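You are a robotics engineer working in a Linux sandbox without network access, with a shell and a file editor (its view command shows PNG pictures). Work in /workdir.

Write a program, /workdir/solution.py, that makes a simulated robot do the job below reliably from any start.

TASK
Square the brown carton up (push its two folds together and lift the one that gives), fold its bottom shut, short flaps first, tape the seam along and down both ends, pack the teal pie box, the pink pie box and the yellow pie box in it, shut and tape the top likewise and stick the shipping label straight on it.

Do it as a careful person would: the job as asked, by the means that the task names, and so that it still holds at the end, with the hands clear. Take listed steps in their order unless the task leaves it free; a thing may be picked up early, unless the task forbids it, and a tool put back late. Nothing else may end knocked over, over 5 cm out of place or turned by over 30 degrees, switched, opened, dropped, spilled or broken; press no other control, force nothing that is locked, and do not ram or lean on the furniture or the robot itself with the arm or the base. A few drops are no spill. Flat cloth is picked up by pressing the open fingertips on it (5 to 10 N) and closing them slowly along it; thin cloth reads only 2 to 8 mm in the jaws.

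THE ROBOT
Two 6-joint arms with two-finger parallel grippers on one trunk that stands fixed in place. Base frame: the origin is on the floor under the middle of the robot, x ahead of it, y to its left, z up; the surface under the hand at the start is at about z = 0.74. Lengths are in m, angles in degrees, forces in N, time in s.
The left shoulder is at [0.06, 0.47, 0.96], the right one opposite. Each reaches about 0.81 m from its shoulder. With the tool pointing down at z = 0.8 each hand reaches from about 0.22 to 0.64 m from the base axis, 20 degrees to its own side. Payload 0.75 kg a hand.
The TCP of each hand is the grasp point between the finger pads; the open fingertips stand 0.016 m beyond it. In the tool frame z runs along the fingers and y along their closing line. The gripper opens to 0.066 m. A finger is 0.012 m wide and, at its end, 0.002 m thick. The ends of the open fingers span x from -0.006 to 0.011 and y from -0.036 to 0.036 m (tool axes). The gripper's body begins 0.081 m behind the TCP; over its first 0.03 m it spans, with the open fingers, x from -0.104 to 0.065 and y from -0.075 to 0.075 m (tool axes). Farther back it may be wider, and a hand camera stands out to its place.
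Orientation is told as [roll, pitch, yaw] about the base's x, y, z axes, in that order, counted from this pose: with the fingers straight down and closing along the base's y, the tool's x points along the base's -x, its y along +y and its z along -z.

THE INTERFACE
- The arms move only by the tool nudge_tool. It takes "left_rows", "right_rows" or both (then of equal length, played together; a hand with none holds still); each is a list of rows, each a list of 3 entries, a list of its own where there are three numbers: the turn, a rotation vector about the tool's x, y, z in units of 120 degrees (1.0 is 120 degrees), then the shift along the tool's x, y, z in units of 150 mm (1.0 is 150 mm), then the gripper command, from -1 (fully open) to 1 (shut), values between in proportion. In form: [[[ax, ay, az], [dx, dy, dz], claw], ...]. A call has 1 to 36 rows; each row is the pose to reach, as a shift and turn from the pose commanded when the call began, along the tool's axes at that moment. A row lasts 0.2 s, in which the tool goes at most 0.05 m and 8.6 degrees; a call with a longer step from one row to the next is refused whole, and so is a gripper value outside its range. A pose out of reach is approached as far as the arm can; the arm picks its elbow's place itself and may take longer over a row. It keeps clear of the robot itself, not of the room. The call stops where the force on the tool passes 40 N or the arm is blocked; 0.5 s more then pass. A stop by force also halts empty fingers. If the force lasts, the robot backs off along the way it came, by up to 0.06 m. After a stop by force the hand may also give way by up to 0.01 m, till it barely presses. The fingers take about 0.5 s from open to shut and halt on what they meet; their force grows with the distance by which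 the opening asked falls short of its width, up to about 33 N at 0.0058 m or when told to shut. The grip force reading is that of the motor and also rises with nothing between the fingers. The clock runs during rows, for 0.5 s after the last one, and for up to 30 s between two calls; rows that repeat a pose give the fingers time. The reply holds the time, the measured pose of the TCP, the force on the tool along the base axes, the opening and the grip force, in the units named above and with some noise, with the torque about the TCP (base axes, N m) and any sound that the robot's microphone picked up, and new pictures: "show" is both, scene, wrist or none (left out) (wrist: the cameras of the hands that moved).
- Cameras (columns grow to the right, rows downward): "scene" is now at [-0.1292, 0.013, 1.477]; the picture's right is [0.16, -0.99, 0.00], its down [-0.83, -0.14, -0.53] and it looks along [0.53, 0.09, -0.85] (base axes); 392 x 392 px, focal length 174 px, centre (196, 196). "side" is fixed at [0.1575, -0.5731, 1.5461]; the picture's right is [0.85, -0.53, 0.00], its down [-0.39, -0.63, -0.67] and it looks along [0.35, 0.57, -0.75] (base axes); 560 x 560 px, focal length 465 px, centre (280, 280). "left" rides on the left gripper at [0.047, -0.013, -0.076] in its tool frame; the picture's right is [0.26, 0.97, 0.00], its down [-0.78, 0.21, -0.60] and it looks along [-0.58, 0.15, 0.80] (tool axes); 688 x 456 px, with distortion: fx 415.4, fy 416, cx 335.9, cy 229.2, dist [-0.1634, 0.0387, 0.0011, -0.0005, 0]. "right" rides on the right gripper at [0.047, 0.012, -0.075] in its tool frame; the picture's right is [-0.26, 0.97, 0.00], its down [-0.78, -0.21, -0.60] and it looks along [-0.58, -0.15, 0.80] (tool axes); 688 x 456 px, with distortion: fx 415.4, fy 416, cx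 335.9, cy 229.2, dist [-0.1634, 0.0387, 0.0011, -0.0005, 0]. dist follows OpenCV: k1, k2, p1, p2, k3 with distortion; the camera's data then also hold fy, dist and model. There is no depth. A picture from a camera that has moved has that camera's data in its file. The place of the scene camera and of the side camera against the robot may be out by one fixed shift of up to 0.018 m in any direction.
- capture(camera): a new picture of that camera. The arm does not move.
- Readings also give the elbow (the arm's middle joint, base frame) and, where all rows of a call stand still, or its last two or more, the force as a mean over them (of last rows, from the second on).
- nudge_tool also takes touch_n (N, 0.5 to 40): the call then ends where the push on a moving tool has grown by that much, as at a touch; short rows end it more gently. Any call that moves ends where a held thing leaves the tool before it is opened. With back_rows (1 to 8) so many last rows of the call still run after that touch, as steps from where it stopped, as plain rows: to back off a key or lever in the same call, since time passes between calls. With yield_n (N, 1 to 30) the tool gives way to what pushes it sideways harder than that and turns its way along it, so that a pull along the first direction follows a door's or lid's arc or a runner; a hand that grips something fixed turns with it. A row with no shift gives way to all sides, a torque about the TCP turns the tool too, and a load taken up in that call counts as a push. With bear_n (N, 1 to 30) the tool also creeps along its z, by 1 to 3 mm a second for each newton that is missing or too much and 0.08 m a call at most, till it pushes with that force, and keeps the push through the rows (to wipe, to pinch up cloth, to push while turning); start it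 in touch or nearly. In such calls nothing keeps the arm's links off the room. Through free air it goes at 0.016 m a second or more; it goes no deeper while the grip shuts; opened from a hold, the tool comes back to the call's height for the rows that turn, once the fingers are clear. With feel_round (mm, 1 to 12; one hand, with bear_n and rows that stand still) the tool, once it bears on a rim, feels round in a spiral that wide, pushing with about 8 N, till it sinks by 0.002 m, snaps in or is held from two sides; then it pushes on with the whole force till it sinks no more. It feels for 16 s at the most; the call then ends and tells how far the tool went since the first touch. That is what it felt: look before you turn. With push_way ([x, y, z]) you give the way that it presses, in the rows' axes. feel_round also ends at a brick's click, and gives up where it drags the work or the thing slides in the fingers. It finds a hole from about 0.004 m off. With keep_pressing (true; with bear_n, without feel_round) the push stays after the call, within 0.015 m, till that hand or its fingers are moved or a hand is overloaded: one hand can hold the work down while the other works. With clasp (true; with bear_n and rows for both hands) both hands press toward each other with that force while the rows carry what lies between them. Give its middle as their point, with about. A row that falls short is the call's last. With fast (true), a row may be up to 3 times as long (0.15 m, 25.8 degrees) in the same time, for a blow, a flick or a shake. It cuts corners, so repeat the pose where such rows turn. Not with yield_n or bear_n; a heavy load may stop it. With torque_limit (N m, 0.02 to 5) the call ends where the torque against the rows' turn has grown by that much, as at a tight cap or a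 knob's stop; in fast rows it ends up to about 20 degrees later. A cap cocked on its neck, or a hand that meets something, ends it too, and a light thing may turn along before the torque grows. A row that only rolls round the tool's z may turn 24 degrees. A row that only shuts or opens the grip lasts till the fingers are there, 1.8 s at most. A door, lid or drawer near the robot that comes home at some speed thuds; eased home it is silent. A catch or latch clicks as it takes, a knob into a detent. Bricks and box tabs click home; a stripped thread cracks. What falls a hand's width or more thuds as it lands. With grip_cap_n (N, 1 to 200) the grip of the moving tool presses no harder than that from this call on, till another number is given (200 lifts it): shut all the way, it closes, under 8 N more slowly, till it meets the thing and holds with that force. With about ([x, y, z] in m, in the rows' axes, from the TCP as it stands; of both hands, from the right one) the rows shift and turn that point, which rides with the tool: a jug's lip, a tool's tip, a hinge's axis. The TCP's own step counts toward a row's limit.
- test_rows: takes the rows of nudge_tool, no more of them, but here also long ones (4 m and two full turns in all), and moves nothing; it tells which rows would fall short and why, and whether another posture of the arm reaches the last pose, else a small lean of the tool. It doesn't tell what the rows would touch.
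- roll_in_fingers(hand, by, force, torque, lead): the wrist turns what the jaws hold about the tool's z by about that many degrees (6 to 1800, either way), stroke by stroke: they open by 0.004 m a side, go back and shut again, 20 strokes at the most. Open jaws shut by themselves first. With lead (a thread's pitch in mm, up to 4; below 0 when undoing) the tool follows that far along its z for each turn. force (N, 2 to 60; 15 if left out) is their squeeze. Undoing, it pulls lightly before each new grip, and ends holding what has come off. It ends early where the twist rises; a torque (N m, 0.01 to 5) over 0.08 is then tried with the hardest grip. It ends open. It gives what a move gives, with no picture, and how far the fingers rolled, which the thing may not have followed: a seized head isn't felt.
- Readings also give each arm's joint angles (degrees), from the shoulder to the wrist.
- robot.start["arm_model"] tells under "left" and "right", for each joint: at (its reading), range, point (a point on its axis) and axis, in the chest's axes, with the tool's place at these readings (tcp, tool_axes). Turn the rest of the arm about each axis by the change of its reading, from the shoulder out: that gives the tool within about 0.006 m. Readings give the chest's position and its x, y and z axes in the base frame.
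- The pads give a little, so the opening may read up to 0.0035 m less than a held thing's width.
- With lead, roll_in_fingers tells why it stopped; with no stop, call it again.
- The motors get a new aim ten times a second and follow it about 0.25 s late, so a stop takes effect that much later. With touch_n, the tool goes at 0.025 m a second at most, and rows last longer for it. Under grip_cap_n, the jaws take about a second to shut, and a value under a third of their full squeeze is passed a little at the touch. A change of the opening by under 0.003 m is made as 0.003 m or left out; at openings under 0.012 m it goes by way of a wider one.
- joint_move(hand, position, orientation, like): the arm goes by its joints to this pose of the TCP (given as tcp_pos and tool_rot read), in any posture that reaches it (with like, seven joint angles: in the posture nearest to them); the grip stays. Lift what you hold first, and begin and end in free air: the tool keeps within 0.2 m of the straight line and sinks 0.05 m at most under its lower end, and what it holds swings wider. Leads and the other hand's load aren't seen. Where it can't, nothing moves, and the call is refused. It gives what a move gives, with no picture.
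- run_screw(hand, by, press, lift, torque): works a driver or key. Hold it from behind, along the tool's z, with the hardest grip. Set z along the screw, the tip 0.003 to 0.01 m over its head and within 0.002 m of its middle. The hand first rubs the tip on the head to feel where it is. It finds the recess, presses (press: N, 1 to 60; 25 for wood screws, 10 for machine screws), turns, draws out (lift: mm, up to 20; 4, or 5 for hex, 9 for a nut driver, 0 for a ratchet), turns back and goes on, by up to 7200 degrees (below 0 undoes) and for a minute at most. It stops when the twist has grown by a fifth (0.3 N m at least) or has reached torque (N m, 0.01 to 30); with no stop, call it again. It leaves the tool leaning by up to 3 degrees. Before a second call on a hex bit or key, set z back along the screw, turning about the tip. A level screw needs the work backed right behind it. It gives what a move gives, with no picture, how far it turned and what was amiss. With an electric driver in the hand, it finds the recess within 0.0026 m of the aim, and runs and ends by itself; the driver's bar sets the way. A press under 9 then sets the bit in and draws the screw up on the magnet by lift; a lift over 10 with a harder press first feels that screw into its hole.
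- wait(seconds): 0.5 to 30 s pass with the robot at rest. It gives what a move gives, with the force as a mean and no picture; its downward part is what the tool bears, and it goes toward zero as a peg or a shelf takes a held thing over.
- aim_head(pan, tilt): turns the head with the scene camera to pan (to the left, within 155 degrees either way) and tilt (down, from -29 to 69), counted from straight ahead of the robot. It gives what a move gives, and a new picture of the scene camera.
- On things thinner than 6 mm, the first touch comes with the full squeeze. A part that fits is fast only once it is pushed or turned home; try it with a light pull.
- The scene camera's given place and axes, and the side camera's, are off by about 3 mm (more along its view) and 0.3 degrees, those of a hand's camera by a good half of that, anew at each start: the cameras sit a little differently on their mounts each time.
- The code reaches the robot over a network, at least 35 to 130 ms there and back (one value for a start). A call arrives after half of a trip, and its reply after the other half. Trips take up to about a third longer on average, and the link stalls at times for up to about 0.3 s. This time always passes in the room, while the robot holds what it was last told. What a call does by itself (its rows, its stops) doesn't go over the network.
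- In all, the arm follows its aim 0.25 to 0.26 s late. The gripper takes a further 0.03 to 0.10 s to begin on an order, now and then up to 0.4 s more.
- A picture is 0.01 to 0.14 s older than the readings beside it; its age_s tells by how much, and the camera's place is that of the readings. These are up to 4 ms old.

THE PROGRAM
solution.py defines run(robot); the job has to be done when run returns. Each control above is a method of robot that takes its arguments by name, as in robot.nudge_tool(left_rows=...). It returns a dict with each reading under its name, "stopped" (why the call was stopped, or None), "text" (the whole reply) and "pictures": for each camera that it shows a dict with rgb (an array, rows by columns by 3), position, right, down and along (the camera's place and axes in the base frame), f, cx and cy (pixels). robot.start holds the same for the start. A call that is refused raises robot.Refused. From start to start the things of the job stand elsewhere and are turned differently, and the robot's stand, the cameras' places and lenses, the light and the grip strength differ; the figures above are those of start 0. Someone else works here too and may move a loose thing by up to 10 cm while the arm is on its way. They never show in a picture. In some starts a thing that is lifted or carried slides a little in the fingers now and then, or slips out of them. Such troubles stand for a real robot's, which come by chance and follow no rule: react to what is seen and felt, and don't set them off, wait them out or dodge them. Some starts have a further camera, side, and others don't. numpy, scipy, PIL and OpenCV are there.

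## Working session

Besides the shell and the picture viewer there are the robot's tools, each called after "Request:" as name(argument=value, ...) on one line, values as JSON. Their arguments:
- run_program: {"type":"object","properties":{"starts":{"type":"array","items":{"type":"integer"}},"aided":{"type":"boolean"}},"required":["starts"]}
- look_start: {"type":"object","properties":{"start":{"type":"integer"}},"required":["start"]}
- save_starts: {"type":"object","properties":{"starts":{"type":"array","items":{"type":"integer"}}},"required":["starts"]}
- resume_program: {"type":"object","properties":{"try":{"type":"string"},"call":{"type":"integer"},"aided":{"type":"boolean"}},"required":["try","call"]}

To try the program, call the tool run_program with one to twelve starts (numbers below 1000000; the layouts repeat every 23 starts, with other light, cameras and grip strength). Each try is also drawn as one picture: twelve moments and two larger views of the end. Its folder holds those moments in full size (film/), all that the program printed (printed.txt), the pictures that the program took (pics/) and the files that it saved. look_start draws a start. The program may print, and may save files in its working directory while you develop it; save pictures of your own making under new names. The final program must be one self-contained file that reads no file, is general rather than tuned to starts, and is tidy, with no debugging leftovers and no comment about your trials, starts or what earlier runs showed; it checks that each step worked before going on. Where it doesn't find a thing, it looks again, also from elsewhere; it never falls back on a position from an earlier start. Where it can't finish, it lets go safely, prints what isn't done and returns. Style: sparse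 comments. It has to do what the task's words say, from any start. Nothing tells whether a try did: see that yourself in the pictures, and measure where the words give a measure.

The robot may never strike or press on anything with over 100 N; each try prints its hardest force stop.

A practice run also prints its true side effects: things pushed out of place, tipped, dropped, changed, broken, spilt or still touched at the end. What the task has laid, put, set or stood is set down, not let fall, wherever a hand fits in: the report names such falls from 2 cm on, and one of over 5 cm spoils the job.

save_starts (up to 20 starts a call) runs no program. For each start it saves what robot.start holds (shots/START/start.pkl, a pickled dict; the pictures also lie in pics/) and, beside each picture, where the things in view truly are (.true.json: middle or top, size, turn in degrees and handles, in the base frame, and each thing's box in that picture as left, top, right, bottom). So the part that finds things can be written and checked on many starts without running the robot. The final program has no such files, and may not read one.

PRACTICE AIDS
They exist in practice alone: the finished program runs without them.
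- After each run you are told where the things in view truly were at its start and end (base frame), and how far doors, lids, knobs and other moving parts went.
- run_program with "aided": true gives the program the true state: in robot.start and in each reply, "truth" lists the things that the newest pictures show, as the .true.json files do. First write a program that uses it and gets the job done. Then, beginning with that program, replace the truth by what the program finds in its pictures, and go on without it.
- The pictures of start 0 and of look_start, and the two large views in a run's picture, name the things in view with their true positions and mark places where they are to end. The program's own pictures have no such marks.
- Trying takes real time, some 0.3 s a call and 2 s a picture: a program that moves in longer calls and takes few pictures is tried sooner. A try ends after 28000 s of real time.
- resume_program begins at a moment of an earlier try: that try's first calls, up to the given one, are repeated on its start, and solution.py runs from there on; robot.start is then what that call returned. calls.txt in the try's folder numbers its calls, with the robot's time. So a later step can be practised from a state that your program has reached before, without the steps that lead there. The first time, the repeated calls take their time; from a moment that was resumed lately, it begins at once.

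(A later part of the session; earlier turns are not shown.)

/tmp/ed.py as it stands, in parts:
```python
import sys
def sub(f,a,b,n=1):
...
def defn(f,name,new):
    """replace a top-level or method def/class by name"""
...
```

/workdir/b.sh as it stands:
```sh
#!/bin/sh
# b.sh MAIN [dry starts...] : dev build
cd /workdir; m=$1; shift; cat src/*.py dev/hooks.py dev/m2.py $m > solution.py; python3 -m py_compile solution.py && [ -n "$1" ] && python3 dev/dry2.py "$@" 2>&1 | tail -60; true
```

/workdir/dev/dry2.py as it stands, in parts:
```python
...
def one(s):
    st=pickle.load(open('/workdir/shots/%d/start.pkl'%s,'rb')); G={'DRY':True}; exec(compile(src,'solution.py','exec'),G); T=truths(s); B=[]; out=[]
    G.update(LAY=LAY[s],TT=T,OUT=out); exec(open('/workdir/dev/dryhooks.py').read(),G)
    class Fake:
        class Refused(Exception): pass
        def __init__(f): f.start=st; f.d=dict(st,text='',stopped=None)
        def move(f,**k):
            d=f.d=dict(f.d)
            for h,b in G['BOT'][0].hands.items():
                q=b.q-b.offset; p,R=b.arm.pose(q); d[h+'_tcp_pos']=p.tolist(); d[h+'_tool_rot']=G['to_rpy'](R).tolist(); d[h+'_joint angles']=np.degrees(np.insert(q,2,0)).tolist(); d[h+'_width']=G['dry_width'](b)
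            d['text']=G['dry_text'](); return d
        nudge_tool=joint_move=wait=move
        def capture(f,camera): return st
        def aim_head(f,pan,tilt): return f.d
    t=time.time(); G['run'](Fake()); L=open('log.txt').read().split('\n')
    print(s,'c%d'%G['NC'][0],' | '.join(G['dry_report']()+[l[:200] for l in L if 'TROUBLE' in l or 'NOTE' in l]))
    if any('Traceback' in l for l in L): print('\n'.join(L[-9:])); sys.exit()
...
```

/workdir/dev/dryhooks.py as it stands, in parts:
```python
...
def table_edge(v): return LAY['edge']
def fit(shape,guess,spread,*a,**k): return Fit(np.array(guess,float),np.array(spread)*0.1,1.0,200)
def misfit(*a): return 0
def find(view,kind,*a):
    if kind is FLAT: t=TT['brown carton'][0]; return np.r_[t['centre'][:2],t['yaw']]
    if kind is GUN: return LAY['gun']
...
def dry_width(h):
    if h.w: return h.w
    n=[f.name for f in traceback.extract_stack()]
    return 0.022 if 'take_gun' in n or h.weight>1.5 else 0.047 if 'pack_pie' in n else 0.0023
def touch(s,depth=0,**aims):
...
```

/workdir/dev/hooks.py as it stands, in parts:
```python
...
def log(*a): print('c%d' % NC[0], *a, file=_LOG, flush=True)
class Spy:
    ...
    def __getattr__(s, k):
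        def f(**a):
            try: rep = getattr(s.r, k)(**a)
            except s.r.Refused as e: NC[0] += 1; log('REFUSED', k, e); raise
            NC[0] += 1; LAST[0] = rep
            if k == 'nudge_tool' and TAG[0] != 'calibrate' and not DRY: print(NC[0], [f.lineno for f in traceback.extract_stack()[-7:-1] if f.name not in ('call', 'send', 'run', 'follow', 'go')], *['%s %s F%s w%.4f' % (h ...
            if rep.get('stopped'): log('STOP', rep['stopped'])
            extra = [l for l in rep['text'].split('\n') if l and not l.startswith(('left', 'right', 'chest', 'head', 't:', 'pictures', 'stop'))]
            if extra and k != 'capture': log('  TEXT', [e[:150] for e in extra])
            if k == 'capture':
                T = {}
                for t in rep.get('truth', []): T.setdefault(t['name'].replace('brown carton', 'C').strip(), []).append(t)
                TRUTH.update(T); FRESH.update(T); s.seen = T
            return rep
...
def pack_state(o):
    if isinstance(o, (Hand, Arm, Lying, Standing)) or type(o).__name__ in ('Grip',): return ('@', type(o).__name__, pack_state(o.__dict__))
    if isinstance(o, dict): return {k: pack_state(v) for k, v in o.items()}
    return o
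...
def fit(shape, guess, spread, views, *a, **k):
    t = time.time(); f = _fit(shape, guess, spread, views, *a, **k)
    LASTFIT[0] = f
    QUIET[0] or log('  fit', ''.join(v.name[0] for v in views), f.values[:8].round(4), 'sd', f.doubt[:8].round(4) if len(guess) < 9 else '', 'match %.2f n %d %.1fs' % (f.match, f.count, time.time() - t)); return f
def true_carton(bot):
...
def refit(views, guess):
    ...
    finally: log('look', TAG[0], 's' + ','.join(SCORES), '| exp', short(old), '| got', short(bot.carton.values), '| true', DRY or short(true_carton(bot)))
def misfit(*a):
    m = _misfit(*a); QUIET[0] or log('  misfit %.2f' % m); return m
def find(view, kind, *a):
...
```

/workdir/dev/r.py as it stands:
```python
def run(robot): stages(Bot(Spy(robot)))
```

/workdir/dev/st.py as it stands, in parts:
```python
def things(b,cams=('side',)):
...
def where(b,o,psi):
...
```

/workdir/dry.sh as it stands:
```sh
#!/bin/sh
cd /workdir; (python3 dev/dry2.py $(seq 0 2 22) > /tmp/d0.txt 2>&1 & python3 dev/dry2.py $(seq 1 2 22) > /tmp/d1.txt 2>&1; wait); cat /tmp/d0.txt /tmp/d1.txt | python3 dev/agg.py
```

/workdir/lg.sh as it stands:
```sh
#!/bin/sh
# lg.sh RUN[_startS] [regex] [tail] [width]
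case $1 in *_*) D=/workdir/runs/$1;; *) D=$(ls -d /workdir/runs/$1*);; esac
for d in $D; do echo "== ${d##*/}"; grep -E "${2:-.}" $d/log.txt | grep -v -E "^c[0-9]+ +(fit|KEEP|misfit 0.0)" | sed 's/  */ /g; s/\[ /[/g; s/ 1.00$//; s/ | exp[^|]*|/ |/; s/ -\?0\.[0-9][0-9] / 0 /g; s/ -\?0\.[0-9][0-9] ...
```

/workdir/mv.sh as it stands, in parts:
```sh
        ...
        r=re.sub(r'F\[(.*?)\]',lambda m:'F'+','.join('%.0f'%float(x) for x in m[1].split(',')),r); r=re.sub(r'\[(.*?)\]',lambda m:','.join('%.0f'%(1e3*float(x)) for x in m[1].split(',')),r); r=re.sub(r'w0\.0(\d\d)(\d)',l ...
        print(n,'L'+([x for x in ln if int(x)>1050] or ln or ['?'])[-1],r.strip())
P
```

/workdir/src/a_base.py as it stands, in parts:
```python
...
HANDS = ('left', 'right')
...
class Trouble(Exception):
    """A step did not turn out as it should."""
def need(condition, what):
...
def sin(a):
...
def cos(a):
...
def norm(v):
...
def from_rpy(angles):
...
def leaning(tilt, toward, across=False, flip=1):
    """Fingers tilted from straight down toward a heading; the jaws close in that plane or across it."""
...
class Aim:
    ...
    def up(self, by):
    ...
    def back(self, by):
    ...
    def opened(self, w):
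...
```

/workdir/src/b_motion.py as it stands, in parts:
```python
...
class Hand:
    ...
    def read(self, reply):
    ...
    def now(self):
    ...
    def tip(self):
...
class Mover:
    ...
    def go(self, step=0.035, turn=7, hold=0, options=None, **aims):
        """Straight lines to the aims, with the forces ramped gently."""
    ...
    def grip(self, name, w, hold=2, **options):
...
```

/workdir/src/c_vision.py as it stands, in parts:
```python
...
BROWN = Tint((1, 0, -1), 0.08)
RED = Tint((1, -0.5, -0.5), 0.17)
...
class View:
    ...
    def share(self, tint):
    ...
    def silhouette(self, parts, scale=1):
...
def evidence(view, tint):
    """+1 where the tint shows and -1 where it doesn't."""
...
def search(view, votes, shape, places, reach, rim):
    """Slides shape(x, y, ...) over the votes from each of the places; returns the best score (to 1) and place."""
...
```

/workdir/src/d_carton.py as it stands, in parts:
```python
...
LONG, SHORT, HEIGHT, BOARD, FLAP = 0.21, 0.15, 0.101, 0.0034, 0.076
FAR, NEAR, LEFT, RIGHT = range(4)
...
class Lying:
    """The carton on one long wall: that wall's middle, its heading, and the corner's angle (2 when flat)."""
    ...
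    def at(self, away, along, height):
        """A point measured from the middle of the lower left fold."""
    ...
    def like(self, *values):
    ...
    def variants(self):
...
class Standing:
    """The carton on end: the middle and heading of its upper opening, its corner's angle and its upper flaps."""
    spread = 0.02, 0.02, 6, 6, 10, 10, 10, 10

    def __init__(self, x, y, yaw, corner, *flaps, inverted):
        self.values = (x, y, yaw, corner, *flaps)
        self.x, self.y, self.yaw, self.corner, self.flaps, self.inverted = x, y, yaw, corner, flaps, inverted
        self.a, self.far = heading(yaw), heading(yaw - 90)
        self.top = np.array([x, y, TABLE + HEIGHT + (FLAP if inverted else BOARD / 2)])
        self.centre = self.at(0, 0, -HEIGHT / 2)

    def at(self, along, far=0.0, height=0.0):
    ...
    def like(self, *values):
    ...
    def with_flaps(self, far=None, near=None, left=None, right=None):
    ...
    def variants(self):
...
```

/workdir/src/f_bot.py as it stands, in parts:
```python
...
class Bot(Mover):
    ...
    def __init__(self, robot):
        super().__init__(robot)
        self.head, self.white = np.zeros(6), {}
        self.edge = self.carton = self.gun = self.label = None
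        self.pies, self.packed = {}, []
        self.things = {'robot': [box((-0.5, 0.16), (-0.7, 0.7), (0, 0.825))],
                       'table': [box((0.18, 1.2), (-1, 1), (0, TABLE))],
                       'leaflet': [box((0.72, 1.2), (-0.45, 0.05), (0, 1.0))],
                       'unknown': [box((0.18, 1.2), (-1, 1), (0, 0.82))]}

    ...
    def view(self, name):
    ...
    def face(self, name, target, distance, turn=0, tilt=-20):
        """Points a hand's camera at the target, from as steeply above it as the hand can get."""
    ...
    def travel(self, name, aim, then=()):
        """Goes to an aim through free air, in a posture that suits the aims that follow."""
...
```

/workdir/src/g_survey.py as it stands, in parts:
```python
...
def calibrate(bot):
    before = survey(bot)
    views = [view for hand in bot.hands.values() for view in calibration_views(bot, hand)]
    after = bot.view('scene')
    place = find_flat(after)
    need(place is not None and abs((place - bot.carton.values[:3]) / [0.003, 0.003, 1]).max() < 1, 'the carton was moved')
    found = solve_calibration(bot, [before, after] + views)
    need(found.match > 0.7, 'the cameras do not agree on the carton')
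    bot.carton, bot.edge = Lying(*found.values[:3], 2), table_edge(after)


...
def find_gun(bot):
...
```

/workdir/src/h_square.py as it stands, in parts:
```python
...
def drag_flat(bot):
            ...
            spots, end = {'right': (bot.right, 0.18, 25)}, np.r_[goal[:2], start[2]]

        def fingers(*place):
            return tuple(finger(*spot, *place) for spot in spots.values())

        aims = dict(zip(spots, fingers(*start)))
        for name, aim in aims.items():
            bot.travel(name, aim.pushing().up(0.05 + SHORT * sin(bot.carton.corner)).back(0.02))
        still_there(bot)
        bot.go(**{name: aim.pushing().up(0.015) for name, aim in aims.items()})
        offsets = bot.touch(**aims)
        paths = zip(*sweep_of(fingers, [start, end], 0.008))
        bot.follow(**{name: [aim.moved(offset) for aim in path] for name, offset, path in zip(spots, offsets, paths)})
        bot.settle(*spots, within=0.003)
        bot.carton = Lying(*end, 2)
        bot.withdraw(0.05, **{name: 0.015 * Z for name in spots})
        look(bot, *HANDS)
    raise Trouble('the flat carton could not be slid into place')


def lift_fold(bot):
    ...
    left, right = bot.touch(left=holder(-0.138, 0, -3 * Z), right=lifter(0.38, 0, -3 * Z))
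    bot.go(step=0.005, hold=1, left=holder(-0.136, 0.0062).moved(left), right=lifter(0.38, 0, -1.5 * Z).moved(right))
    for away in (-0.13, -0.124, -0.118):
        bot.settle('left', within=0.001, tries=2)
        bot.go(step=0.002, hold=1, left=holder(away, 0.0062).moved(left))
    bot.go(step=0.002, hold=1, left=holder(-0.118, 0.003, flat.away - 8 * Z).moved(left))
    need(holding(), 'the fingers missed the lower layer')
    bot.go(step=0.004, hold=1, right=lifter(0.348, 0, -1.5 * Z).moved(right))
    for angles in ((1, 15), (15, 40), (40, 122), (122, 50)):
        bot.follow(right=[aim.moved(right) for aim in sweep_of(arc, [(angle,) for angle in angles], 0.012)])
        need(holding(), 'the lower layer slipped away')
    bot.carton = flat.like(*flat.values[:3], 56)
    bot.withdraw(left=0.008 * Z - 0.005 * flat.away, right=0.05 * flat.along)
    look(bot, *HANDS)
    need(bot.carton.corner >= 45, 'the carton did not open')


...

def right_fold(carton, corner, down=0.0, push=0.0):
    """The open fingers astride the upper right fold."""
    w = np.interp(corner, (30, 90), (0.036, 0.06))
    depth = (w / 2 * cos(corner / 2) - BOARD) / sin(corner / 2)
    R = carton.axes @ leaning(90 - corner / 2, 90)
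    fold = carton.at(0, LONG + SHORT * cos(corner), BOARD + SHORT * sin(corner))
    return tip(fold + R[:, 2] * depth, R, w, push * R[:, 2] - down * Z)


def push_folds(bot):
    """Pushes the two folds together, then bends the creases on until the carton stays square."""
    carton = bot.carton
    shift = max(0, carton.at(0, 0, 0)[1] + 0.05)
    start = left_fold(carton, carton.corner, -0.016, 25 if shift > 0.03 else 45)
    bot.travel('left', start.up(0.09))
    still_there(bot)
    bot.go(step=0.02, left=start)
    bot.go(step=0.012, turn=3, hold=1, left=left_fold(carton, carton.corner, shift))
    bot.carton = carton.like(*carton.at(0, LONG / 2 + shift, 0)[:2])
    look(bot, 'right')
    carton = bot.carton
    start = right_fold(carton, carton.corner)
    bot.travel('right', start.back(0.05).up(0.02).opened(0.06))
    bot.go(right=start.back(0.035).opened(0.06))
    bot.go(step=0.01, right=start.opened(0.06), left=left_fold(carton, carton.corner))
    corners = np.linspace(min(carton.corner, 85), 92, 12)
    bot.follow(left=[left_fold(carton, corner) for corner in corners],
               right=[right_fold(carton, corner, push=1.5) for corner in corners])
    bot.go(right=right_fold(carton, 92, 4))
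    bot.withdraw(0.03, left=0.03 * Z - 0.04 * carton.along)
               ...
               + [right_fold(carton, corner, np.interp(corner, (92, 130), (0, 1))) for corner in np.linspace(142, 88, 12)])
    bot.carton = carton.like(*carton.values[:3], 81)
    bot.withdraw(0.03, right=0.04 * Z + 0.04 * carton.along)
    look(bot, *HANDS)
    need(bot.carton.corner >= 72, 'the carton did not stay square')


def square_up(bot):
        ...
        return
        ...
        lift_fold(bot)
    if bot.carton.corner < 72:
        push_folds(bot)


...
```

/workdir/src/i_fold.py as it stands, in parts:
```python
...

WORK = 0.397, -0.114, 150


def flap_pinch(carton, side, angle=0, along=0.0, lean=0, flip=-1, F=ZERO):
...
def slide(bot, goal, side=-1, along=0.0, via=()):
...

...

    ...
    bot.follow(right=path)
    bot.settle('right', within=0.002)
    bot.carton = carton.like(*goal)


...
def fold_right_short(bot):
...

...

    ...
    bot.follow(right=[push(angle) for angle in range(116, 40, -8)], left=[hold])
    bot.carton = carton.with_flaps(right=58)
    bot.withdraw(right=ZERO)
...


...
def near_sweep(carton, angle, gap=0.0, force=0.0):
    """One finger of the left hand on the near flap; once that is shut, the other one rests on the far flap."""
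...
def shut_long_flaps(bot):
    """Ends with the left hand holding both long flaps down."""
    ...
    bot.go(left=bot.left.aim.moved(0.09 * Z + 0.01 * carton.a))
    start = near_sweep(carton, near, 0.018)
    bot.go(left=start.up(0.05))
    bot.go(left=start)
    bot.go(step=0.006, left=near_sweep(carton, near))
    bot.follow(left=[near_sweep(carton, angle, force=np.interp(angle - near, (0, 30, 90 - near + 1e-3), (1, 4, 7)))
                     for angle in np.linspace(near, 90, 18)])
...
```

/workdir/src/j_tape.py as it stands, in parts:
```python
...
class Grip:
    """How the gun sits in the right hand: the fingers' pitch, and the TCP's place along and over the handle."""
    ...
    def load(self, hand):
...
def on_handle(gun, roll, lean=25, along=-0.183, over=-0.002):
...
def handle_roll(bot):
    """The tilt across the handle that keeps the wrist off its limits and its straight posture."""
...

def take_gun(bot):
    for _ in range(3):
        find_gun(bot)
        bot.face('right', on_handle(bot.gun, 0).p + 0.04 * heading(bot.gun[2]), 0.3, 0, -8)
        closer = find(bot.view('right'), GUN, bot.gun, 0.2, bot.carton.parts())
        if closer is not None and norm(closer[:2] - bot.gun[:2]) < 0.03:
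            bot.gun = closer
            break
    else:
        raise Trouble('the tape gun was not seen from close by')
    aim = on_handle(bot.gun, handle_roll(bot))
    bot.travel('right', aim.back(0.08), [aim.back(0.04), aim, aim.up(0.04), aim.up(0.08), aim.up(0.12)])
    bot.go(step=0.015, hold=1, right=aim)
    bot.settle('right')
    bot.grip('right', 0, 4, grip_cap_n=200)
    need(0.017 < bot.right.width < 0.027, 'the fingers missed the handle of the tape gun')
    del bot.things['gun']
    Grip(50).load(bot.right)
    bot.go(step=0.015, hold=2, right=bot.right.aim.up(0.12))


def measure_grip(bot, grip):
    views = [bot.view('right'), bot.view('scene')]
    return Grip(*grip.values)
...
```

```bash
cd /workdir && python3 - <<'E'
exec(open('/workdir/dev/ed.py').read())
sub('dev/hooks.py',"'%s %s F%s w%.4f' % (h[0], rep[h + '_tcp_pos'], rep[h + '_wrist_force'], rep[h + '_width'])","'%s %s F%s w%.4f q%s' % (h[0], rep[h + '_tcp_pos'], rep[h + '_wrist_force'], rep[h + '_width'], ','.join('%.0f' % x for x in np.delete(rep[h + '_joint angles'], 2)))")
sub('./mv.sh',"        print(n,","        if len(sys.argv)<5: r=re.sub(r' q\\S+','',r)\n        print(n,")
E
cat > dev/x.py <<'E'
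def run(robot):
    s = robot.start
    for h in HANDS: print(h, s[h + '_joint angles'], s[h + '_tcp_pos'], s[h + '_elbow'])
    R = from_rpy(s['left_tool_rot'])
    print(robot.test_rows(left_rows=[[[0, 0, 0], (R.T @ np.array(d) / 0.15).tolist(), 0] for d in ([0, 0, -0.015], [0, 0, -0.03], [0.04, 0.07, -0.08])])['text'][-700:])
E
./b.sh dev/x.py
```

```text
(no output)
```

Request:
resume_program(try="069_start2", call=261)

```text
start 2: the program ran to its end; ended at 418 s after 1 calls; force stops 0; side effects: none; picture: runs/070_start2/film.png
truly, at the start (base frame, m): brown carton middle [0.515, -0.115, 0.742], turned -90.0 degrees; pie box middle [0.532, 0.221, 0.762], turned 88.0 degrees; brown carton inside top [0.47, -0.115, 0.818], turned -90.0 degrees; pie box middle [0.452, 0.223, 0.762], turned 88.0 degrees; pie box middle [0.372, 0.225, 0.762], turned 88.0 degrees; shipping label middle [0.67, 0.11, 0.815], turned -90.0 degrees; brown carton left bottom flap middle [0.43, -0.085, 0.748], turned to 0.0 degrees (shut 90.0, open 0.0); brown carton front bottom flap middle [0.426, -0.115, 0.742], turned to 0.0 degrees (shut 90.0, open 0.0); brown carton left wall middle [0.515, -0.085, 0.748], turned to 2.0 degrees (shut 90.0, open 0.0); brown carton back bottom flap middle [0.426, -0.265, 0.751], turned to 0.0 degrees (shut 90.0, open 0.0); brown carton left top flap middle [0.6, -0.085, 0.748], turned to 0.0 degrees (shut 90.0, open 0.0); brown carton back wall middle [0.515, -0.265, 0.751], turned to 178.0 degrees (shut 90.0, open 0.0); brown carton front top flap middle [0.604, -0.115, 0.742], turned to 0.0 degrees (shut 90.0, open 0.0); order tray middle [0.452, 0.223, 0.745], turned -2.0 degrees; brown carton back top flap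 middle [0.604, -0.265, 0.751], turned to 0.0 degrees (shut 90.0, open 0.0); label feeder middle [0.696, 0.11, 0.777], turned -90.0 degrees
truly, at the end (base frame, m): brown carton middle [0.545, -0.06, 0.742], turned -96.0 degrees; pie box middle [0.532, 0.221, 0.762], turned 88.0 degrees; brown carton inside top [0.501, -0.055, 0.818], turned -96.0 degrees; pie box middle [0.452, 0.223, 0.762], turned 88.0 degrees; pie box middle [0.372, 0.225, 0.762], turned 88.0 degrees; shipping label middle [0.67, 0.11, 0.815], turned -90.0 degrees; brown carton back bottom flap middle [0.448, -0.13, 0.871], turned to 1.6 degrees (shut 90.0, open 0.0); brown carton back wall middle [0.536, -0.14, 0.872], turned to 122.8 degrees (shut 90.0, open 0.0); brown carton back top flap middle [0.624, -0.15, 0.872], turned to 0.0 degrees (shut 90.0, open 0.0); brown carton left bottom flap middle [0.468, 0.015, 0.808], turned to -0.0 degrees (shut 90.0, open 0.0); brown carton front bottom flap middle [0.457, -0.05, 0.743], turned to 1.2 degrees (shut 90.0, open 0.0); brown carton left wall middle [0.552, 0.006, 0.808], turned to 57.2 degrees (shut 90.0, open 0.0); brown carton left top flap middle [0.637, -0.003, 0.808], turned to 0.0 degrees (shut 90.0, open 0.0); brown carton front top flap middle [0.633, -0.069, 0.742], turned to 0.1 degrees (shut 90.0, open 0.0); label feeder middle [0.696, 0.11, 0.777], turned -90.0 degrees; order tray middle [0.452, 0.223, 0.745], turned -2.0 degrees
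truly, parts that move: brown carton left bottom flap turns from 90 (shut) to 0 (open) degrees: 0 at the start, 0 to 0 on the way, -0 at the end; brown carton front bottom flap turns from 90 (shut) to 0 (open) degrees: 0 at the start, 0 to 4.5 on the way, 1.2 at the end; brown carton left wall turns from 90 (shut) to 0 (open) degrees: 2 at the start, 2 to 119.7 on the way, 57.2 at the end; brown carton back bottom flap turns from 90 (shut) to 0 (open) degrees: 0 at the start, 0 to 12.3 on the way, 1.6 at the end; brown carton left top flap turns from 90 (shut) to 0 (open) degrees: 0 at the start, 0 to 0 on the way, 0 at the end; brown carton back wall turns from 90 (shut) to 0 (open) degrees: 178 at the start, 60.3 to 178 on the way, 122.8 at the end; brown carton front top flap turns from 90 (shut) to 0 (open) degrees: 0 at the start, 0 to 0.1 on the way, 0.1 at the end; brown carton back top flap turns from 90 (shut) to 0 (open) degrees: 0 at the start, 0 to 0 on the way, 0 at the end
left [75.1, 45.2, 0.0, 44.6, -30.4, 58.8, -124.8] [0.3127, -0.1445, 0.9828] [0.125, 0.2241, 1.1291]
right [34.6, 45.9, 0.0, 48.5, 16.1, 98.2, -115.0] [0.4508, -0.1335, 0.9157] [0.2712, -0.3241, 1.1261]
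every row is in reach
```

```bash
cd /workdir && cat > /tmp/e1.py <<'E'
exec(open('/workdir/dev/ed.py').read())
defn('g_survey.py','look','''
def scan_flaps(views, carton):
    """Turns one flap after the other to where it best fills the carton's silhouette."""
    votes = [evidence(view, BROWN) * (view.hidden == 0) / view.scale ** 2 for view in views]

    def filled(flaps):
        parts = carton.with_flaps(*flaps).parts()
        return sum(vote[view.silhouette(parts) > 0].sum() for view, vote in zip(views, votes))

    flaps = list(carton.flaps)
    for i in (FAR, NEAR, LEFT, RIGHT):
        angles = [flaps[i], *range(-60, 91, 10)]
        scores = [filled(flaps[:i] + [angle] + flaps[i + 1:]) - 8e-4 * (angle != flaps[i]) for angle in angles]
        flaps[i] = angles[int(np.argmax(scores))]
    return carton.with_flaps(*flaps)


def recognise(views, guess):
    score, carton = best = refit(views, guess)
    if isinstance(carton, Standing) and score > 0:
        other = scan_flaps(views, carton)
        if abs(np.subtract(other.flaps, carton.flaps)).max() > 9:
            best = max(best, refit(views, other), key=lambda result: result[0])
    return best


def look(bot, *names, also=()):
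    """Measures the carton with the scene camera and those of the named hands, which move off it for that."""
    for name in names:
        bot.face(name, bot.carton.centre, 0.42, -21 if name == 'left' else 32, 5)
    views = [bot.view(name) for name in ('scene', *names)]
    results = [recognise(views, bot.carton)]
    if results[0][0] < 0.6:
        votes = evidence(views[0], BROWN)
        for guess in [bot.carton, *bot.carton.variants(), *also]:
            places = [(guess.x, guess.y, guess.yaw + by) for by in range(-45, 46, 9)]
            place = search(views[0], votes, lambda values: guess.like(*values).parts(), places, 0.15, 0.008)[1]
            results.append(recognise(views, guess.like(*place)))
    score, carton = max(results, key=lambda result: result[0])
    need(score > 0.3, 'the carton was not recognised')
    bot.carton, bot.before = carton, views[0]
    return views
''')
defn('g_survey.py','still_there','''
def vacated(before, after, parts):
    """The share of the carton's picture that has given way to something else."""
    was = (before.silhouette(parts) > 0) & (before.share(BROWN) > 1.2 * BROWN.share)
    gone = was & (after.share(BROWN) < 0.7 * BROWN.share) & (after.hidden == 0)
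    return cv2.morphologyEx(gone.astype(np.uint8), cv2.MORPH_OPEN, np.ones((2, 2), np.uint8)).sum() / (was.sum() + 1)


def still_there(bot):
    need(vacated(bot.before, bot.view('scene'), bot.carton.parts()) < 0.03, 'the carton has been moved')
''')
sub('g_survey.py',"bot.carton, bot.edge = Lying(*found.values[:3], 2), table_edge(after)","bot.carton, bot.edge, bot.before = Lying(*found.values[:3], 2), table_edge(after), after")
sub('f_bot.py',"self.edge = self.carton = self.gun","self.edge = self.carton = self.before = self.gun")
sub('dev/hooks.py',"if isinstance(o, (Hand, Arm, Lying, Standing))","if isinstance(o, (Hand, Arm, Lying, Standing, View))")
sub('dev/hooks.py',"def misfit(*a):\n    m = _misfit(*a); QUIET[0] or log('  misfit %.2f' % m); return m","_vacated = vacated\ndef vacated(*a):\n    m = _vacated(*a); m > 0.008 and log('  vacated %.3f' % m); return m")
sub('dev/dryhooks.py',"def misfit(*a): return 0","def misfit(*a): return 0\nvacated=misfit\ndef scan_flaps(v,c): return c")
defn('b_motion.py','settle','''
    def settle(self, *names, within=0.0015, tries=3, limit=0.014):
        """Corrects what friction has left of a free move."""
        for _ in range(tries):
            misses = {hand: norm(hand.now.p - hand.aim.p) for hand in map(self.hands.get, names)}
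            need(max(misses.values()) < limit, 'a hand met something on its way')
            off = [hand for hand, miss in misses.items() if miss > within]
            if not off:
                return
            for hand in off:
                error = hand.q - hand.joints
                large = abs(error) > 0.0015
                hand.bias = hand.bias + error * large * (hand.way * np.sign(error) > 0.9)
                hand.way = np.where(large, np.sign(error), hand.way)
            self.run({hand.name: [(hand.q, hand.w, hand.F)] * 2 for hand in off})
''')
sub('h_square.py',"bot.settle(*spots, within=0.003)","bot.settle(*spots, within=0.003, limit=0.04)")
sub('i_fold.py',"bot.settle('right', within=0.002)","bot.settle('right', within=0.002, limit=0.03)")
defn('h_square.py','right_fold','''
def right_fold(carton, corner, down=0.0, push=0.0):
    """The open fingers astride the upper right fold."""
    depth = (0.03 * cos(corner / 2) - BOARD) / sin(corner / 2)
    R = carton.axes @ leaning(90 - corner / 2, 90)
    fold = carton.at(0, LONG + SHORT * cos(corner), BOARD + SHORT * sin(corner))
    return tip(fold + R[:, 2] * depth, R, 0.06, push * R[:, 2] - down * Z)
''')
sub('h_square.py',"""start.back(0.05).up(0.02).opened(0.06))
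    bot.go(right=start.back(0.035).opened(0.06))
    bot.go(step=0.01, right=start.opened(0.06), left""","""start.back(0.06).up(0.02))
    bot.go(right=start.back(0.045))
    bot.go(step=0.01, right=start, left""")
sub('h_square.py',"corner >= 72,","corner >= 68,"); sub('h_square.py',"corner < 72:","corner < 68:")
sub('h_square.py',"    carton = bot.carton\n    start = right_fold","    carton = bot.carton\n    need(carton.corner > 38, 'the carton sank back')\n    start = right_fold")
sub('h_square.py',"(40, 122), (122, 50)","(40, 127), (127, 50)")
sub('h_square.py',"carton.values[:3], 81)","carton.values[:3], 76)")
sub('i_fold.py','''    start = near_sweep(carton, near, 0.018)
    bot.go(left=start.up(0.05))
    bot.go(left=start)
''','''    bot.carton = carton.with_flaps(90, near, 89, 89)
    look(bot, 'left')
    carton = bot.carton
    near = min(carton.flaps[NEAR], 80)
    start = near_sweep(carton, near, 0.016)
    bot.travel('left', start.up(0.04), [near_sweep(carton, angle) for angle in range(0, 91, 15)])
    bot.go(step=0.015, left=start)
    bot.settle('left', within=0.003)
''')
sub('i_fold.py',"np.interp(angle - near, (0, 30, 90 - near + 1e-3), (1, 4, 7))","np.interp((angle - near) / (90 - near), (0, 0.33, 1), (1, 4, 7))")
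defn('j_tape.py','take_gun','''
def take_gun(bot):
    for _ in range(3):
        find_gun(bot)
        roll = handle_roll(bot)
        aim = on_handle(bot.gun, roll)
        bot.travel('right', aim.back(0.1).opened(0.066), [aim.back(0.05), aim, aim.up(0.04), aim.up(0.08), aim.up(0.12)])
        closer = fit(lying_gun, bot.gun, (0.006, 0.006, 2), [bot.view('right')], RED, (0.012, 0.006, 0.003, 0.002))
        if closer.match > 0.4:
            bot.gun = closer.values
            break
    else:
        raise Trouble('the tape gun was not seen from close by')
    aim = on_handle(bot.gun, roll)
    bot.go(right=aim.back(0.05))
    bot.go(step=0.015, hold=1, right=aim)
    bot.settle('right')
    bot.grip('right', 0, 4, grip_cap_n=200)
    need(0.017 < bot.right.width < 0.027, 'the fingers missed the handle of the tape gun')
    del bot.things['gun']
    Grip(50).load(bot.right)
    bot.go(step=0.015, hold=2, right=bot.right.aim.up(0.12))
''')
sub('j_tape.py',"bot.settle('right')\n        grip","bot.settle('right', limit=0.03)\n        grip")
sub('j_tape.py',"    bot.settle('right')\n    [","    bot.settle('right', limit=0.03)\n    [",3)
sub('dev/hooks.py',"    QUIET[0] or log('  fit',","    QUIET[0] or log('  FIT',")
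E
python3 /tmp/e1.py; cat > /tmp/t2.py <<'E'
exec(open('/workdir/dev/lib.py').read())
for run,ks in (('069_start22',[256,276]),('069_start2',[275,286,235,222]),('069_start0',[139,196,230])):
  for k in ks:
    V=[v for j in range(3) for v in load(run,'%04d'%(k+j))]; g=Standing(*V[0].carton,inverted=True); t=time.time(); s,c=recognise(V,g); print(run,k,''.join(v.name[0] for v in V),'%.2f'%s,np.round(c.values[2:]),'%.1fs'%(time.time()-t))
  V=load(run,'scene'); last=None
  for v in V:
    n=int(v.file[:4]); islook=bool(glob.glob('/workdir/runs/%s/v/%04d*'%(run,n+1)))
    if not islook and last is not None and v.carton is not None:
      c=Lying(*v.carton) if len(v.carton)==4 else Standing(*v.carton,inverted=True); print('%.3f'%vacated(last,v,c.parts()),end=' ')
    if islook: last=v
  print()
E
python3 /tmp/t2.py
```

```text
069_start22 256 slr 0.76 [147.  87.  53.  51.  90.  86.] 0.3s
069_start22 276 slr 0.77 [151.  87.  52.  51.  90.  86.] 0.3s
0.000 0.000 0.000 0.000 0.000 0.000 0.000 0.000 
069_start2 275 slr 0.73 [140.  88.  52.  -0.  88.  86.] 0.3s
069_start2 286 slr 0.72 [140.  88.  51.  -0.  88.  86.] 0.3s
069_start2 235 slr 0.67 [150.  86.   1.  -2.  76.  46.] 0.3s
069_start2 222 slr 0.76 [90. 87.  1. 12. 65. 32.] 0.4s
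0.000 0.000 0.000 0.000 0.000 0.000 0.000 0.000 0.015 0.008 
069_start0 139 slr 0.63 [90. 75.  2. -2. -0.  1.] 0.4s
069_start0 196 slr 0.77 [150.  87.   2.   0.  73.  52.] 0.3s
069_start0 230 sr 0.92 [148.  88.  91.  89.  90.  89.] 0.2s
0.010 0.000 0.000 0.000 0.000 0.000 0.000 0.000 
```

```bash
cd /workdir && cat > /tmp/e1.py <<'E'
exec(open('/workdir/dev/ed.py').read())
sub('i_fold.py',"WORK = 0.397, -0.114, 150\n","WORK = 0.397, -0.114, 150\nFOLDED = 30\n")
sub('i_fold.py',"< 42:","< FOLDED:"); sub('i_fold.py',">= 42",">= FOLDED",3)
sub('d_carton.py',"6, 6, 10, 10, 10, 10","6, 6, 10, 10, 6, 6")
sub('i_fold.py',"with_flaps(right=58)","with_flaps(right=53)")
sub('g_survey.py',"- 8e-4 * (angle != flaps[i])","- 1.2e-3 * (angle != flaps[i])")
E
python3 /tmp/e1.py
./b.sh dev/r.py 22 2 | cut -c1-700
```

```text
The carton is packed, taped and labelled.
22 c558 T/look:1207 arms 14 | turn_over:1424 arms 16 | shut_long:1617 rshort 12 | take_gun:1702 r:gun -11 | take_pie:1907 l:teal -15 l:pink -15 l:yellow -15 | bend_flap:1867 arms 1 | take_gun:1702b r:gun -11 | stick_lab:1993 l:feeder -2 | stick_lab:2003 rshort 2
The carton is packed, taped and labelled.
2 c575 T/look:1207 arms 14 | turn_over:1424 arms 15 | shut_long:1617 rshort 12 | take_gun:1702 r:gun -11 | take_pie:1907 l:teal -15 l:pink -15 l:yellow -15 | bend_flap:1867 arms 1 | take_gun:1702b r:gun -11 | stick_lab:1993 l:feeder -2 | stick_lab:2003 rshort 2
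```

Request:
run_program(starts=[22,9,2], aided=true)

```text
start 22: the program ran to its end; ended at 299 s after 205 calls; force stops 0; side effects: order carton right is still touched; order carton left is still touched; picture: runs/071_start22/film.png
truly, at the start (base frame, m): brown carton middle [0.465, -0.065, 0.742], turned -90.0 degrees; pie box middle [0.43, 0.125, 0.762], turned 0.0 degrees; brown carton inside top [0.42, -0.065, 0.818], turned -90.0 degrees; pie box middle [0.43, 0.205, 0.762], turned 0.0 degrees; pie box middle [0.43, 0.285, 0.762], turned 0.0 degrees; shipping label middle [0.62, 0.16, 0.815], turned -90.0 degrees; order tray middle [0.43, 0.205, 0.745], turned -90.0 degrees; brown carton left bottom flap middle [0.38, -0.035, 0.748], turned to 0.0 degrees (shut 90.0, open 0.0); brown carton front bottom flap middle [0.376, -0.065, 0.742], turned to 0.0 degrees (shut 90.0, open 0.0); brown carton back bottom flap middle [0.376, -0.215, 0.751], turned to 0.0 degrees (shut 90.0, open 0.0); brown carton left wall middle [0.465, -0.035, 0.748], turned to 2.0 degrees (shut 90.0, open 0.0); brown carton right bottom flap middle [0.38, -0.245, 0.744], turned to -0.0 degrees (shut 90.0, open 0.0); brown carton back wall middle [0.465, -0.215, 0.751], turned to 178.0 degrees (shut 90.0, open 0.0); brown carton right wall middle [0.465, -0.245, 0.744], turned to 2.0 degrees (shut 90.0, open 0.0); label feeder middle [0.646, 0.16, 0.777], turned -90.0 degrees; brown carton left top flap middle [0.55, -0.035, 0.748], turned to 0.0 degrees (shut 90.0, open 0.0)
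truly, at the end (base frame, m): brown carton middle [0.494, -0.082, 0.744], turned -89.0 degrees; pie box middle [0.43, 0.125, 0.762], turned 0.0 degrees; pie box middle [0.43, 0.205, 0.762], turned 0.0 degrees; pie box middle [0.43, 0.285, 0.762], turned 0.0 degrees; shipping label middle [0.62, 0.16, 0.815], turned -90.0 degrees; brown carton left wall middle [0.493, -0.011, 0.81], turned to 60.1 degrees (shut 90.0, open 0.0); brown carton left top flap middle [0.578, -0.01, 0.81], turned to 0.0 degrees (shut 90.0, open 0.0); brown carton right wall middle [0.495, -0.224, 0.812], turned to 60.1 degrees (shut 90.0, open 0.0); brown carton left bottom flap middle [0.408, -0.012, 0.81], turned to 0.0 degrees (shut 90.0, open 0.0); brown carton back wall middle [0.494, -0.154, 0.879], turned to 119.9 degrees (shut 90.0, open 0.0); brown carton right top flap middle [0.58, -0.223, 0.812], turned to -0.0 degrees (shut 90.0, open 0.0); brown carton right bottom flap middle [0.41, -0.224, 0.813], turned to 1.1 degrees (shut 90.0, open 0.0); brown carton back top flap middle [0.583, -0.153, 0.879], turned to 0.0 degrees (shut 90.0, open 0.0); brown carton back bottom flap middle [0.406, -0.155, 0.879], turned to 0.0 degrees (shut 90.0, open 0.0); brown carton front bottom flap middle [0.405, -0.082, 0.744], turned to 0.0 degrees (shut 90.0, open 0.0); order tray middle [0.43, 0.205, 0.745], turned -90.0 degrees
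truly, parts that move: brown carton left bottom flap turns from 90 (shut) to 0 (open) degrees: 0 at the start, 0 to 0 on the way, 0 at the end; brown carton front bottom flap turns from 90 (shut) to 0 (open) degrees: 0 at the start, 0 to 0.2 on the way, 0 at the end; brown carton back bottom flap turns from 90 (shut) to 0 (open) degrees: 0 at the start, 0 to 0 on the way, 0 at the end; brown carton left wall turns from 90 (shut) to 0 (open) degrees: 2 at the start, 2 to 123.7 on the way, 60.1 at the end; brown carton right bottom flap turns from 90 (shut) to 0 (open) degrees: -0 at the start, -0 to 3.2 on the way, 1.1 at the end; brown carton back wall turns from 90 (shut) to 0 (open) degrees: 178 at the start, 56.3 to 178 on the way, 119.9 at the end; brown carton right wall turns from 90 (shut) to 0 (open) degrees: 2 at the start, 2 to 123.7 on the way, 60.1 at the end; brown carton left top flap turns from 90 (shut) to 0 (open) degrees: 0 at the start, 0 to 0 on the way, 0 at the end
Trouble: a move was stopped: stopped in row 2 (right hand): the held thing left the tool; the commanded pose is now the measured one.
Trouble: a move was stopped: stopped in row 2 (right hand): the held thing left the tool; the commanded pose is now the measured one.
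Trouble: a move was stopped: stopped in row 2 (right hand): the held thing left the tool; the commanded pose is now the measured one.
Trouble: a move was stopped: stopped in row 2 (right hand): the held thing left the tool; the commanded pose is now the measured one.

start 9: the program ran to its end; ended at 314 s after 205 calls; force stops 0; side effects: order carton right is still touched; order carton left is still touched; picture: runs/071_start9/film.png
truly, at the start (base frame, m): brown carton middle [0.429, -0.1, 0.742], turned -103.0 degrees; pie box middle [0.448, 0.114, 0.762], turned -2.0 degrees; brown carton inside top [0.386, -0.09, 0.818], turned -103.0 degrees; pie box middle [0.451, 0.194, 0.762], turned -2.0 degrees; pie box middle [0.453, 0.274, 0.762], turned -2.0 degrees; shipping label middle [0.67, 0.162, 0.815], turned -119.0 degrees; brown carton front bottom flap middle [0.343, -0.08, 0.742], turned to 0.0 degrees (shut 90.0, open 0.0); brown carton left bottom flap middle [0.353, -0.052, 0.748], turned to 0.0 degrees (shut 90.0, open 0.0); order tray middle [0.451, 0.194, 0.745], turned -92.0 degrees; brown carton back bottom flap middle [0.309, -0.226, 0.751], turned to 0.0 degrees (shut 90.0, open 0.0); brown carton left wall middle [0.436, -0.071, 0.748], turned to 2.0 degrees (shut 90.0, open 0.0); brown carton back wall middle [0.395, -0.246, 0.751], turned to 178.0 degrees (shut 90.0, open 0.0); brown carton left top flap middle [0.519, -0.09, 0.748], turned to 0.0 degrees (shut 90.0, open 0.0); brown carton front top flap middle [0.516, -0.12, 0.742], turned to 0.0 degrees (shut 90.0, open 0.0); brown carton back top flap middle [0.482, -0.266, 0.751], turned to 0.0 degrees (shut 90.0, open 0.0); label feeder middle [0.692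, 0.149, 0.777], turned -119.0 degrees
truly, at the end (base frame, m): brown carton middle [0.491, -0.075, 0.743], turned -85.0 degrees; pie box middle [0.448, 0.114, 0.762], turned -2.0 degrees; pie box middle [0.451, 0.194, 0.762], turned -2.0 degrees; pie box middle [0.453, 0.274, 0.762], turned -2.0 degrees; shipping label middle [0.67, 0.162, 0.815], turned -119.0 degrees; brown carton left wall middle [0.484, -0.002, 0.812], turned to 62.5 degrees (shut 90.0, open 0.0); brown carton left top flap middle [0.569, 0.006, 0.812], turned to 0.0 degrees (shut 90.0, open 0.0); brown carton left bottom flap middle [0.4, -0.011, 0.812], turned to 0.0 degrees (shut 90.0, open 0.0); brown carton right wall middle [0.505, -0.215, 0.813], turned to 62.5 degrees (shut 90.0, open 0.0); brown carton back wall middle [0.498, -0.142, 0.881], turned to 117.5 degrees (shut 90.0, open 0.0); brown carton right top flap middle [0.589, -0.207, 0.812], turned to -0.0 degrees (shut 90.0, open 0.0); brown carton right bottom flap middle [0.42, -0.223, 0.812], turned to 0.0 degrees (shut 90.0, open 0.0); brown carton back top flap middle [0.586, -0.134, 0.881], turned to 0.0 degrees (shut 90.0, open 0.0); brown carton back bottom flap middle [0.409, -0.151, 0.881], turned to 0.0 degrees (shut 90.0, open 0.0); brown carton front bottom flap middle [0.403, -0.084, 0.743], turned to 0.0 degrees (shut 90.0, open 0.0); order tray middle [0.451, 0.194, 0.745], turned -92.0 degrees
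truly, parts that move: brown carton front bottom flap turns from 90 (shut) to 0 (open) degrees: 0 at the start, 0 to 0.2 on the way, 0 at the end; brown carton left bottom flap turns from 90 (shut) to 0 (open) degrees: 0 at the start, 0 to 0 on the way, 0 at the end; brown carton back bottom flap turns from 90 (shut) to 0 (open) degrees: 0 at the start, 0 to 0 on the way, 0 at the end; brown carton left wall turns from 90 (shut) to 0 (open) degrees: 2 at the start, 2 to 124.4 on the way, 62.5 at the end; brown carton back wall turns from 90 (shut) to 0 (open) degrees: 178 at the start, 55.6 to 178 on the way, 117.5 at the end; brown carton left top flap turns from 90 (shut) to 0 (open) degrees: 0 at the start, 0 to 0 on the way, 0 at the end; brown carton front top flap turns from 90 (shut) to 0 (open) degrees: 0 at the start, 0 to 0 on the way, 0 at the end; brown carton back top flap turns from 90 (shut) to 0 (open) degrees: 0 at the start, 0 to 0 on the way, 0 at the end
Trouble: a move was stopped: stopped in row 2 (right hand): the held thing left the tool; the commanded pose is now the measured one.
Trouble: a move was stopped: stopped in row 2 (right hand): the held thing left the tool; the commanded pose is now the measured one.
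Trouble: a move was stopped: stopped in row 2 (right hand): the held thing left the tool; the commanded pose is now the measured one.
Trouble: a move was stopped: stopped in row 2 (right hand): the held thing left the tool; the commanded pose is now the measured one.

start 2: the program ran to its end; ended at 328 s after 217 calls; force stops 0; side effects: order carton right is still touched; picture: runs/071_start2/film.png
truly, at the start (base frame, m): brown carton middle [0.515, -0.115, 0.742], turned -90.0 degrees; pie box middle [0.532, 0.221, 0.762], turned 88.0 degrees; brown carton inside top [0.47, -0.115, 0.818], turned -90.0 degrees; pie box middle [0.452, 0.223, 0.762], turned 88.0 degrees; pie box middle [0.372, 0.225, 0.762], turned 88.0 degrees; shipping label middle [0.67, 0.11, 0.815], turned -90.0 degrees; brown carton left bottom flap middle [0.43, -0.085, 0.748], turned to 0.0 degrees (shut 90.0, open 0.0); brown carton front bottom flap middle [0.426, -0.115, 0.742], turned to 0.0 degrees (shut 90.0, open 0.0); brown carton left wall middle [0.515, -0.085, 0.748], turned to 2.0 degrees (shut 90.0, open 0.0); brown carton back bottom flap middle [0.426, -0.265, 0.751], turned to 0.0 degrees (shut 90.0, open 0.0); brown carton left top flap middle [0.6, -0.085, 0.748], turned to 0.0 degrees (shut 90.0, open 0.0); brown carton back wall middle [0.515, -0.265, 0.751], turned to 178.0 degrees (shut 90.0, open 0.0); brown carton front top flap middle [0.604, -0.115, 0.742], turned to 0.0 degrees (shut 90.0, open 0.0); order tray middle [0.452, 0.223, 0.745], turned -2.0 degrees; brown carton back top flap middle [0.604, -0.265, 0.751], turned to 0.0 degrees (shut 90.0, open 0.0); label feeder middle [0.696, 0.11, 0.777], turned -90.0 degrees
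truly, at the end (base frame, m): brown carton middle [0.508, -0.088, 0.742], turned -90.0 degrees; pie box middle [0.532, 0.221, 0.762], turned 88.0 degrees; pie box middle [0.452, 0.223, 0.762], turned 88.0 degrees; pie box middle [0.372, 0.225, 0.762], turned 88.0 degrees; shipping label middle [0.67, 0.11, 0.815], turned -90.0 degrees; brown carton left wall middle [0.508, -0.016, 0.811], turned to 62.0 degrees (shut 90.0, open 0.0); brown carton left bottom flap middle [0.423, -0.016, 0.811], turned to -0.0 degrees (shut 90.0, open 0.0); brown carton right wall middle [0.508, -0.23, 0.809], turned to 62.0 degrees (shut 90.0, open 0.0); brown carton left top flap middle [0.593, -0.017, 0.81], turned to 1.1 degrees (shut 90.0, open 0.0); brown carton back wall middle [0.508, -0.158, 0.878], turned to 118.0 degrees (shut 90.0, open 0.0); brown carton right top flap middle [0.593, -0.23, 0.809], turned to -0.0 degrees (shut 90.0, open 0.0); brown carton back top flap middle [0.597, -0.158, 0.878], turned to 0.0 degrees (shut 90.0, open 0.0); brown carton right bottom flap middle [0.423, -0.229, 0.809], turned to 0.9 degrees (shut 90.0, open 0.0); brown carton back bottom flap middle [0.419, -0.158, 0.878], turned to 0.0 degrees (shut 90.0, open 0.0); brown carton front bottom flap middle [0.419, -0.088, 0.742], turned to 0.0 degrees (shut 90.0, open 0.0); brown carton front top flap middle [0.597, -0.088, 0.742], turned to 0.0 degrees (shut 90.0, open 0.0)
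truly, parts that move: brown carton left bottom flap turns from 90 (shut) to 0 (open) degrees: 0 at the start, 0 to 0 on the way, -0 at the end; brown carton front bottom flap turns from 90 (shut) to 0 (open) degrees: 0 at the start, 0 to 0.1 on the way, 0 at the end; brown carton left wall turns from 90 (shut) to 0 (open) degrees: 2 at the start, 2 to 124.5 on the way, 62 at the end; brown carton back bottom flap turns from 90 (shut) to 0 (open) degrees: 0 at the start, 0 to 0 on the way, 0 at the end; brown carton left top flap turns from 90 (shut) to 0 (open) degrees: 0 at the start, 0 to 1.1 on the way, 1.1 at the end; brown carton back wall turns from 90 (shut) to 0 (open) degrees: 178 at the start, 55.5 to 178 on the way, 118 at the end; brown carton front top flap turns from 90 (shut) to 0 (open) degrees: 0 at the start, 0 to 0 on the way, 0 at the end; brown carton back top flap turns from 90 (shut) to 0 (open) degrees: 0 at the start, 0 to 0 on the way, 0 at the end
Trouble: a move was stopped: stopped in row 2 (right hand): the held thing left the tool; the commanded pose is now the measured one.
Trouble: a move was stopped: stopped in row 2 (right hand): the held thing left the tool; the commanded pose is now the measured one.
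Trouble: a move was stopped: stopped in row 2 (right hand): the held thing left the tool; the commanded pose is now the measured one.
Trouble: a move was stopped: stopped in row 2 (right hand): the held thing left the tool; the commanded pose is now the measured one.
```

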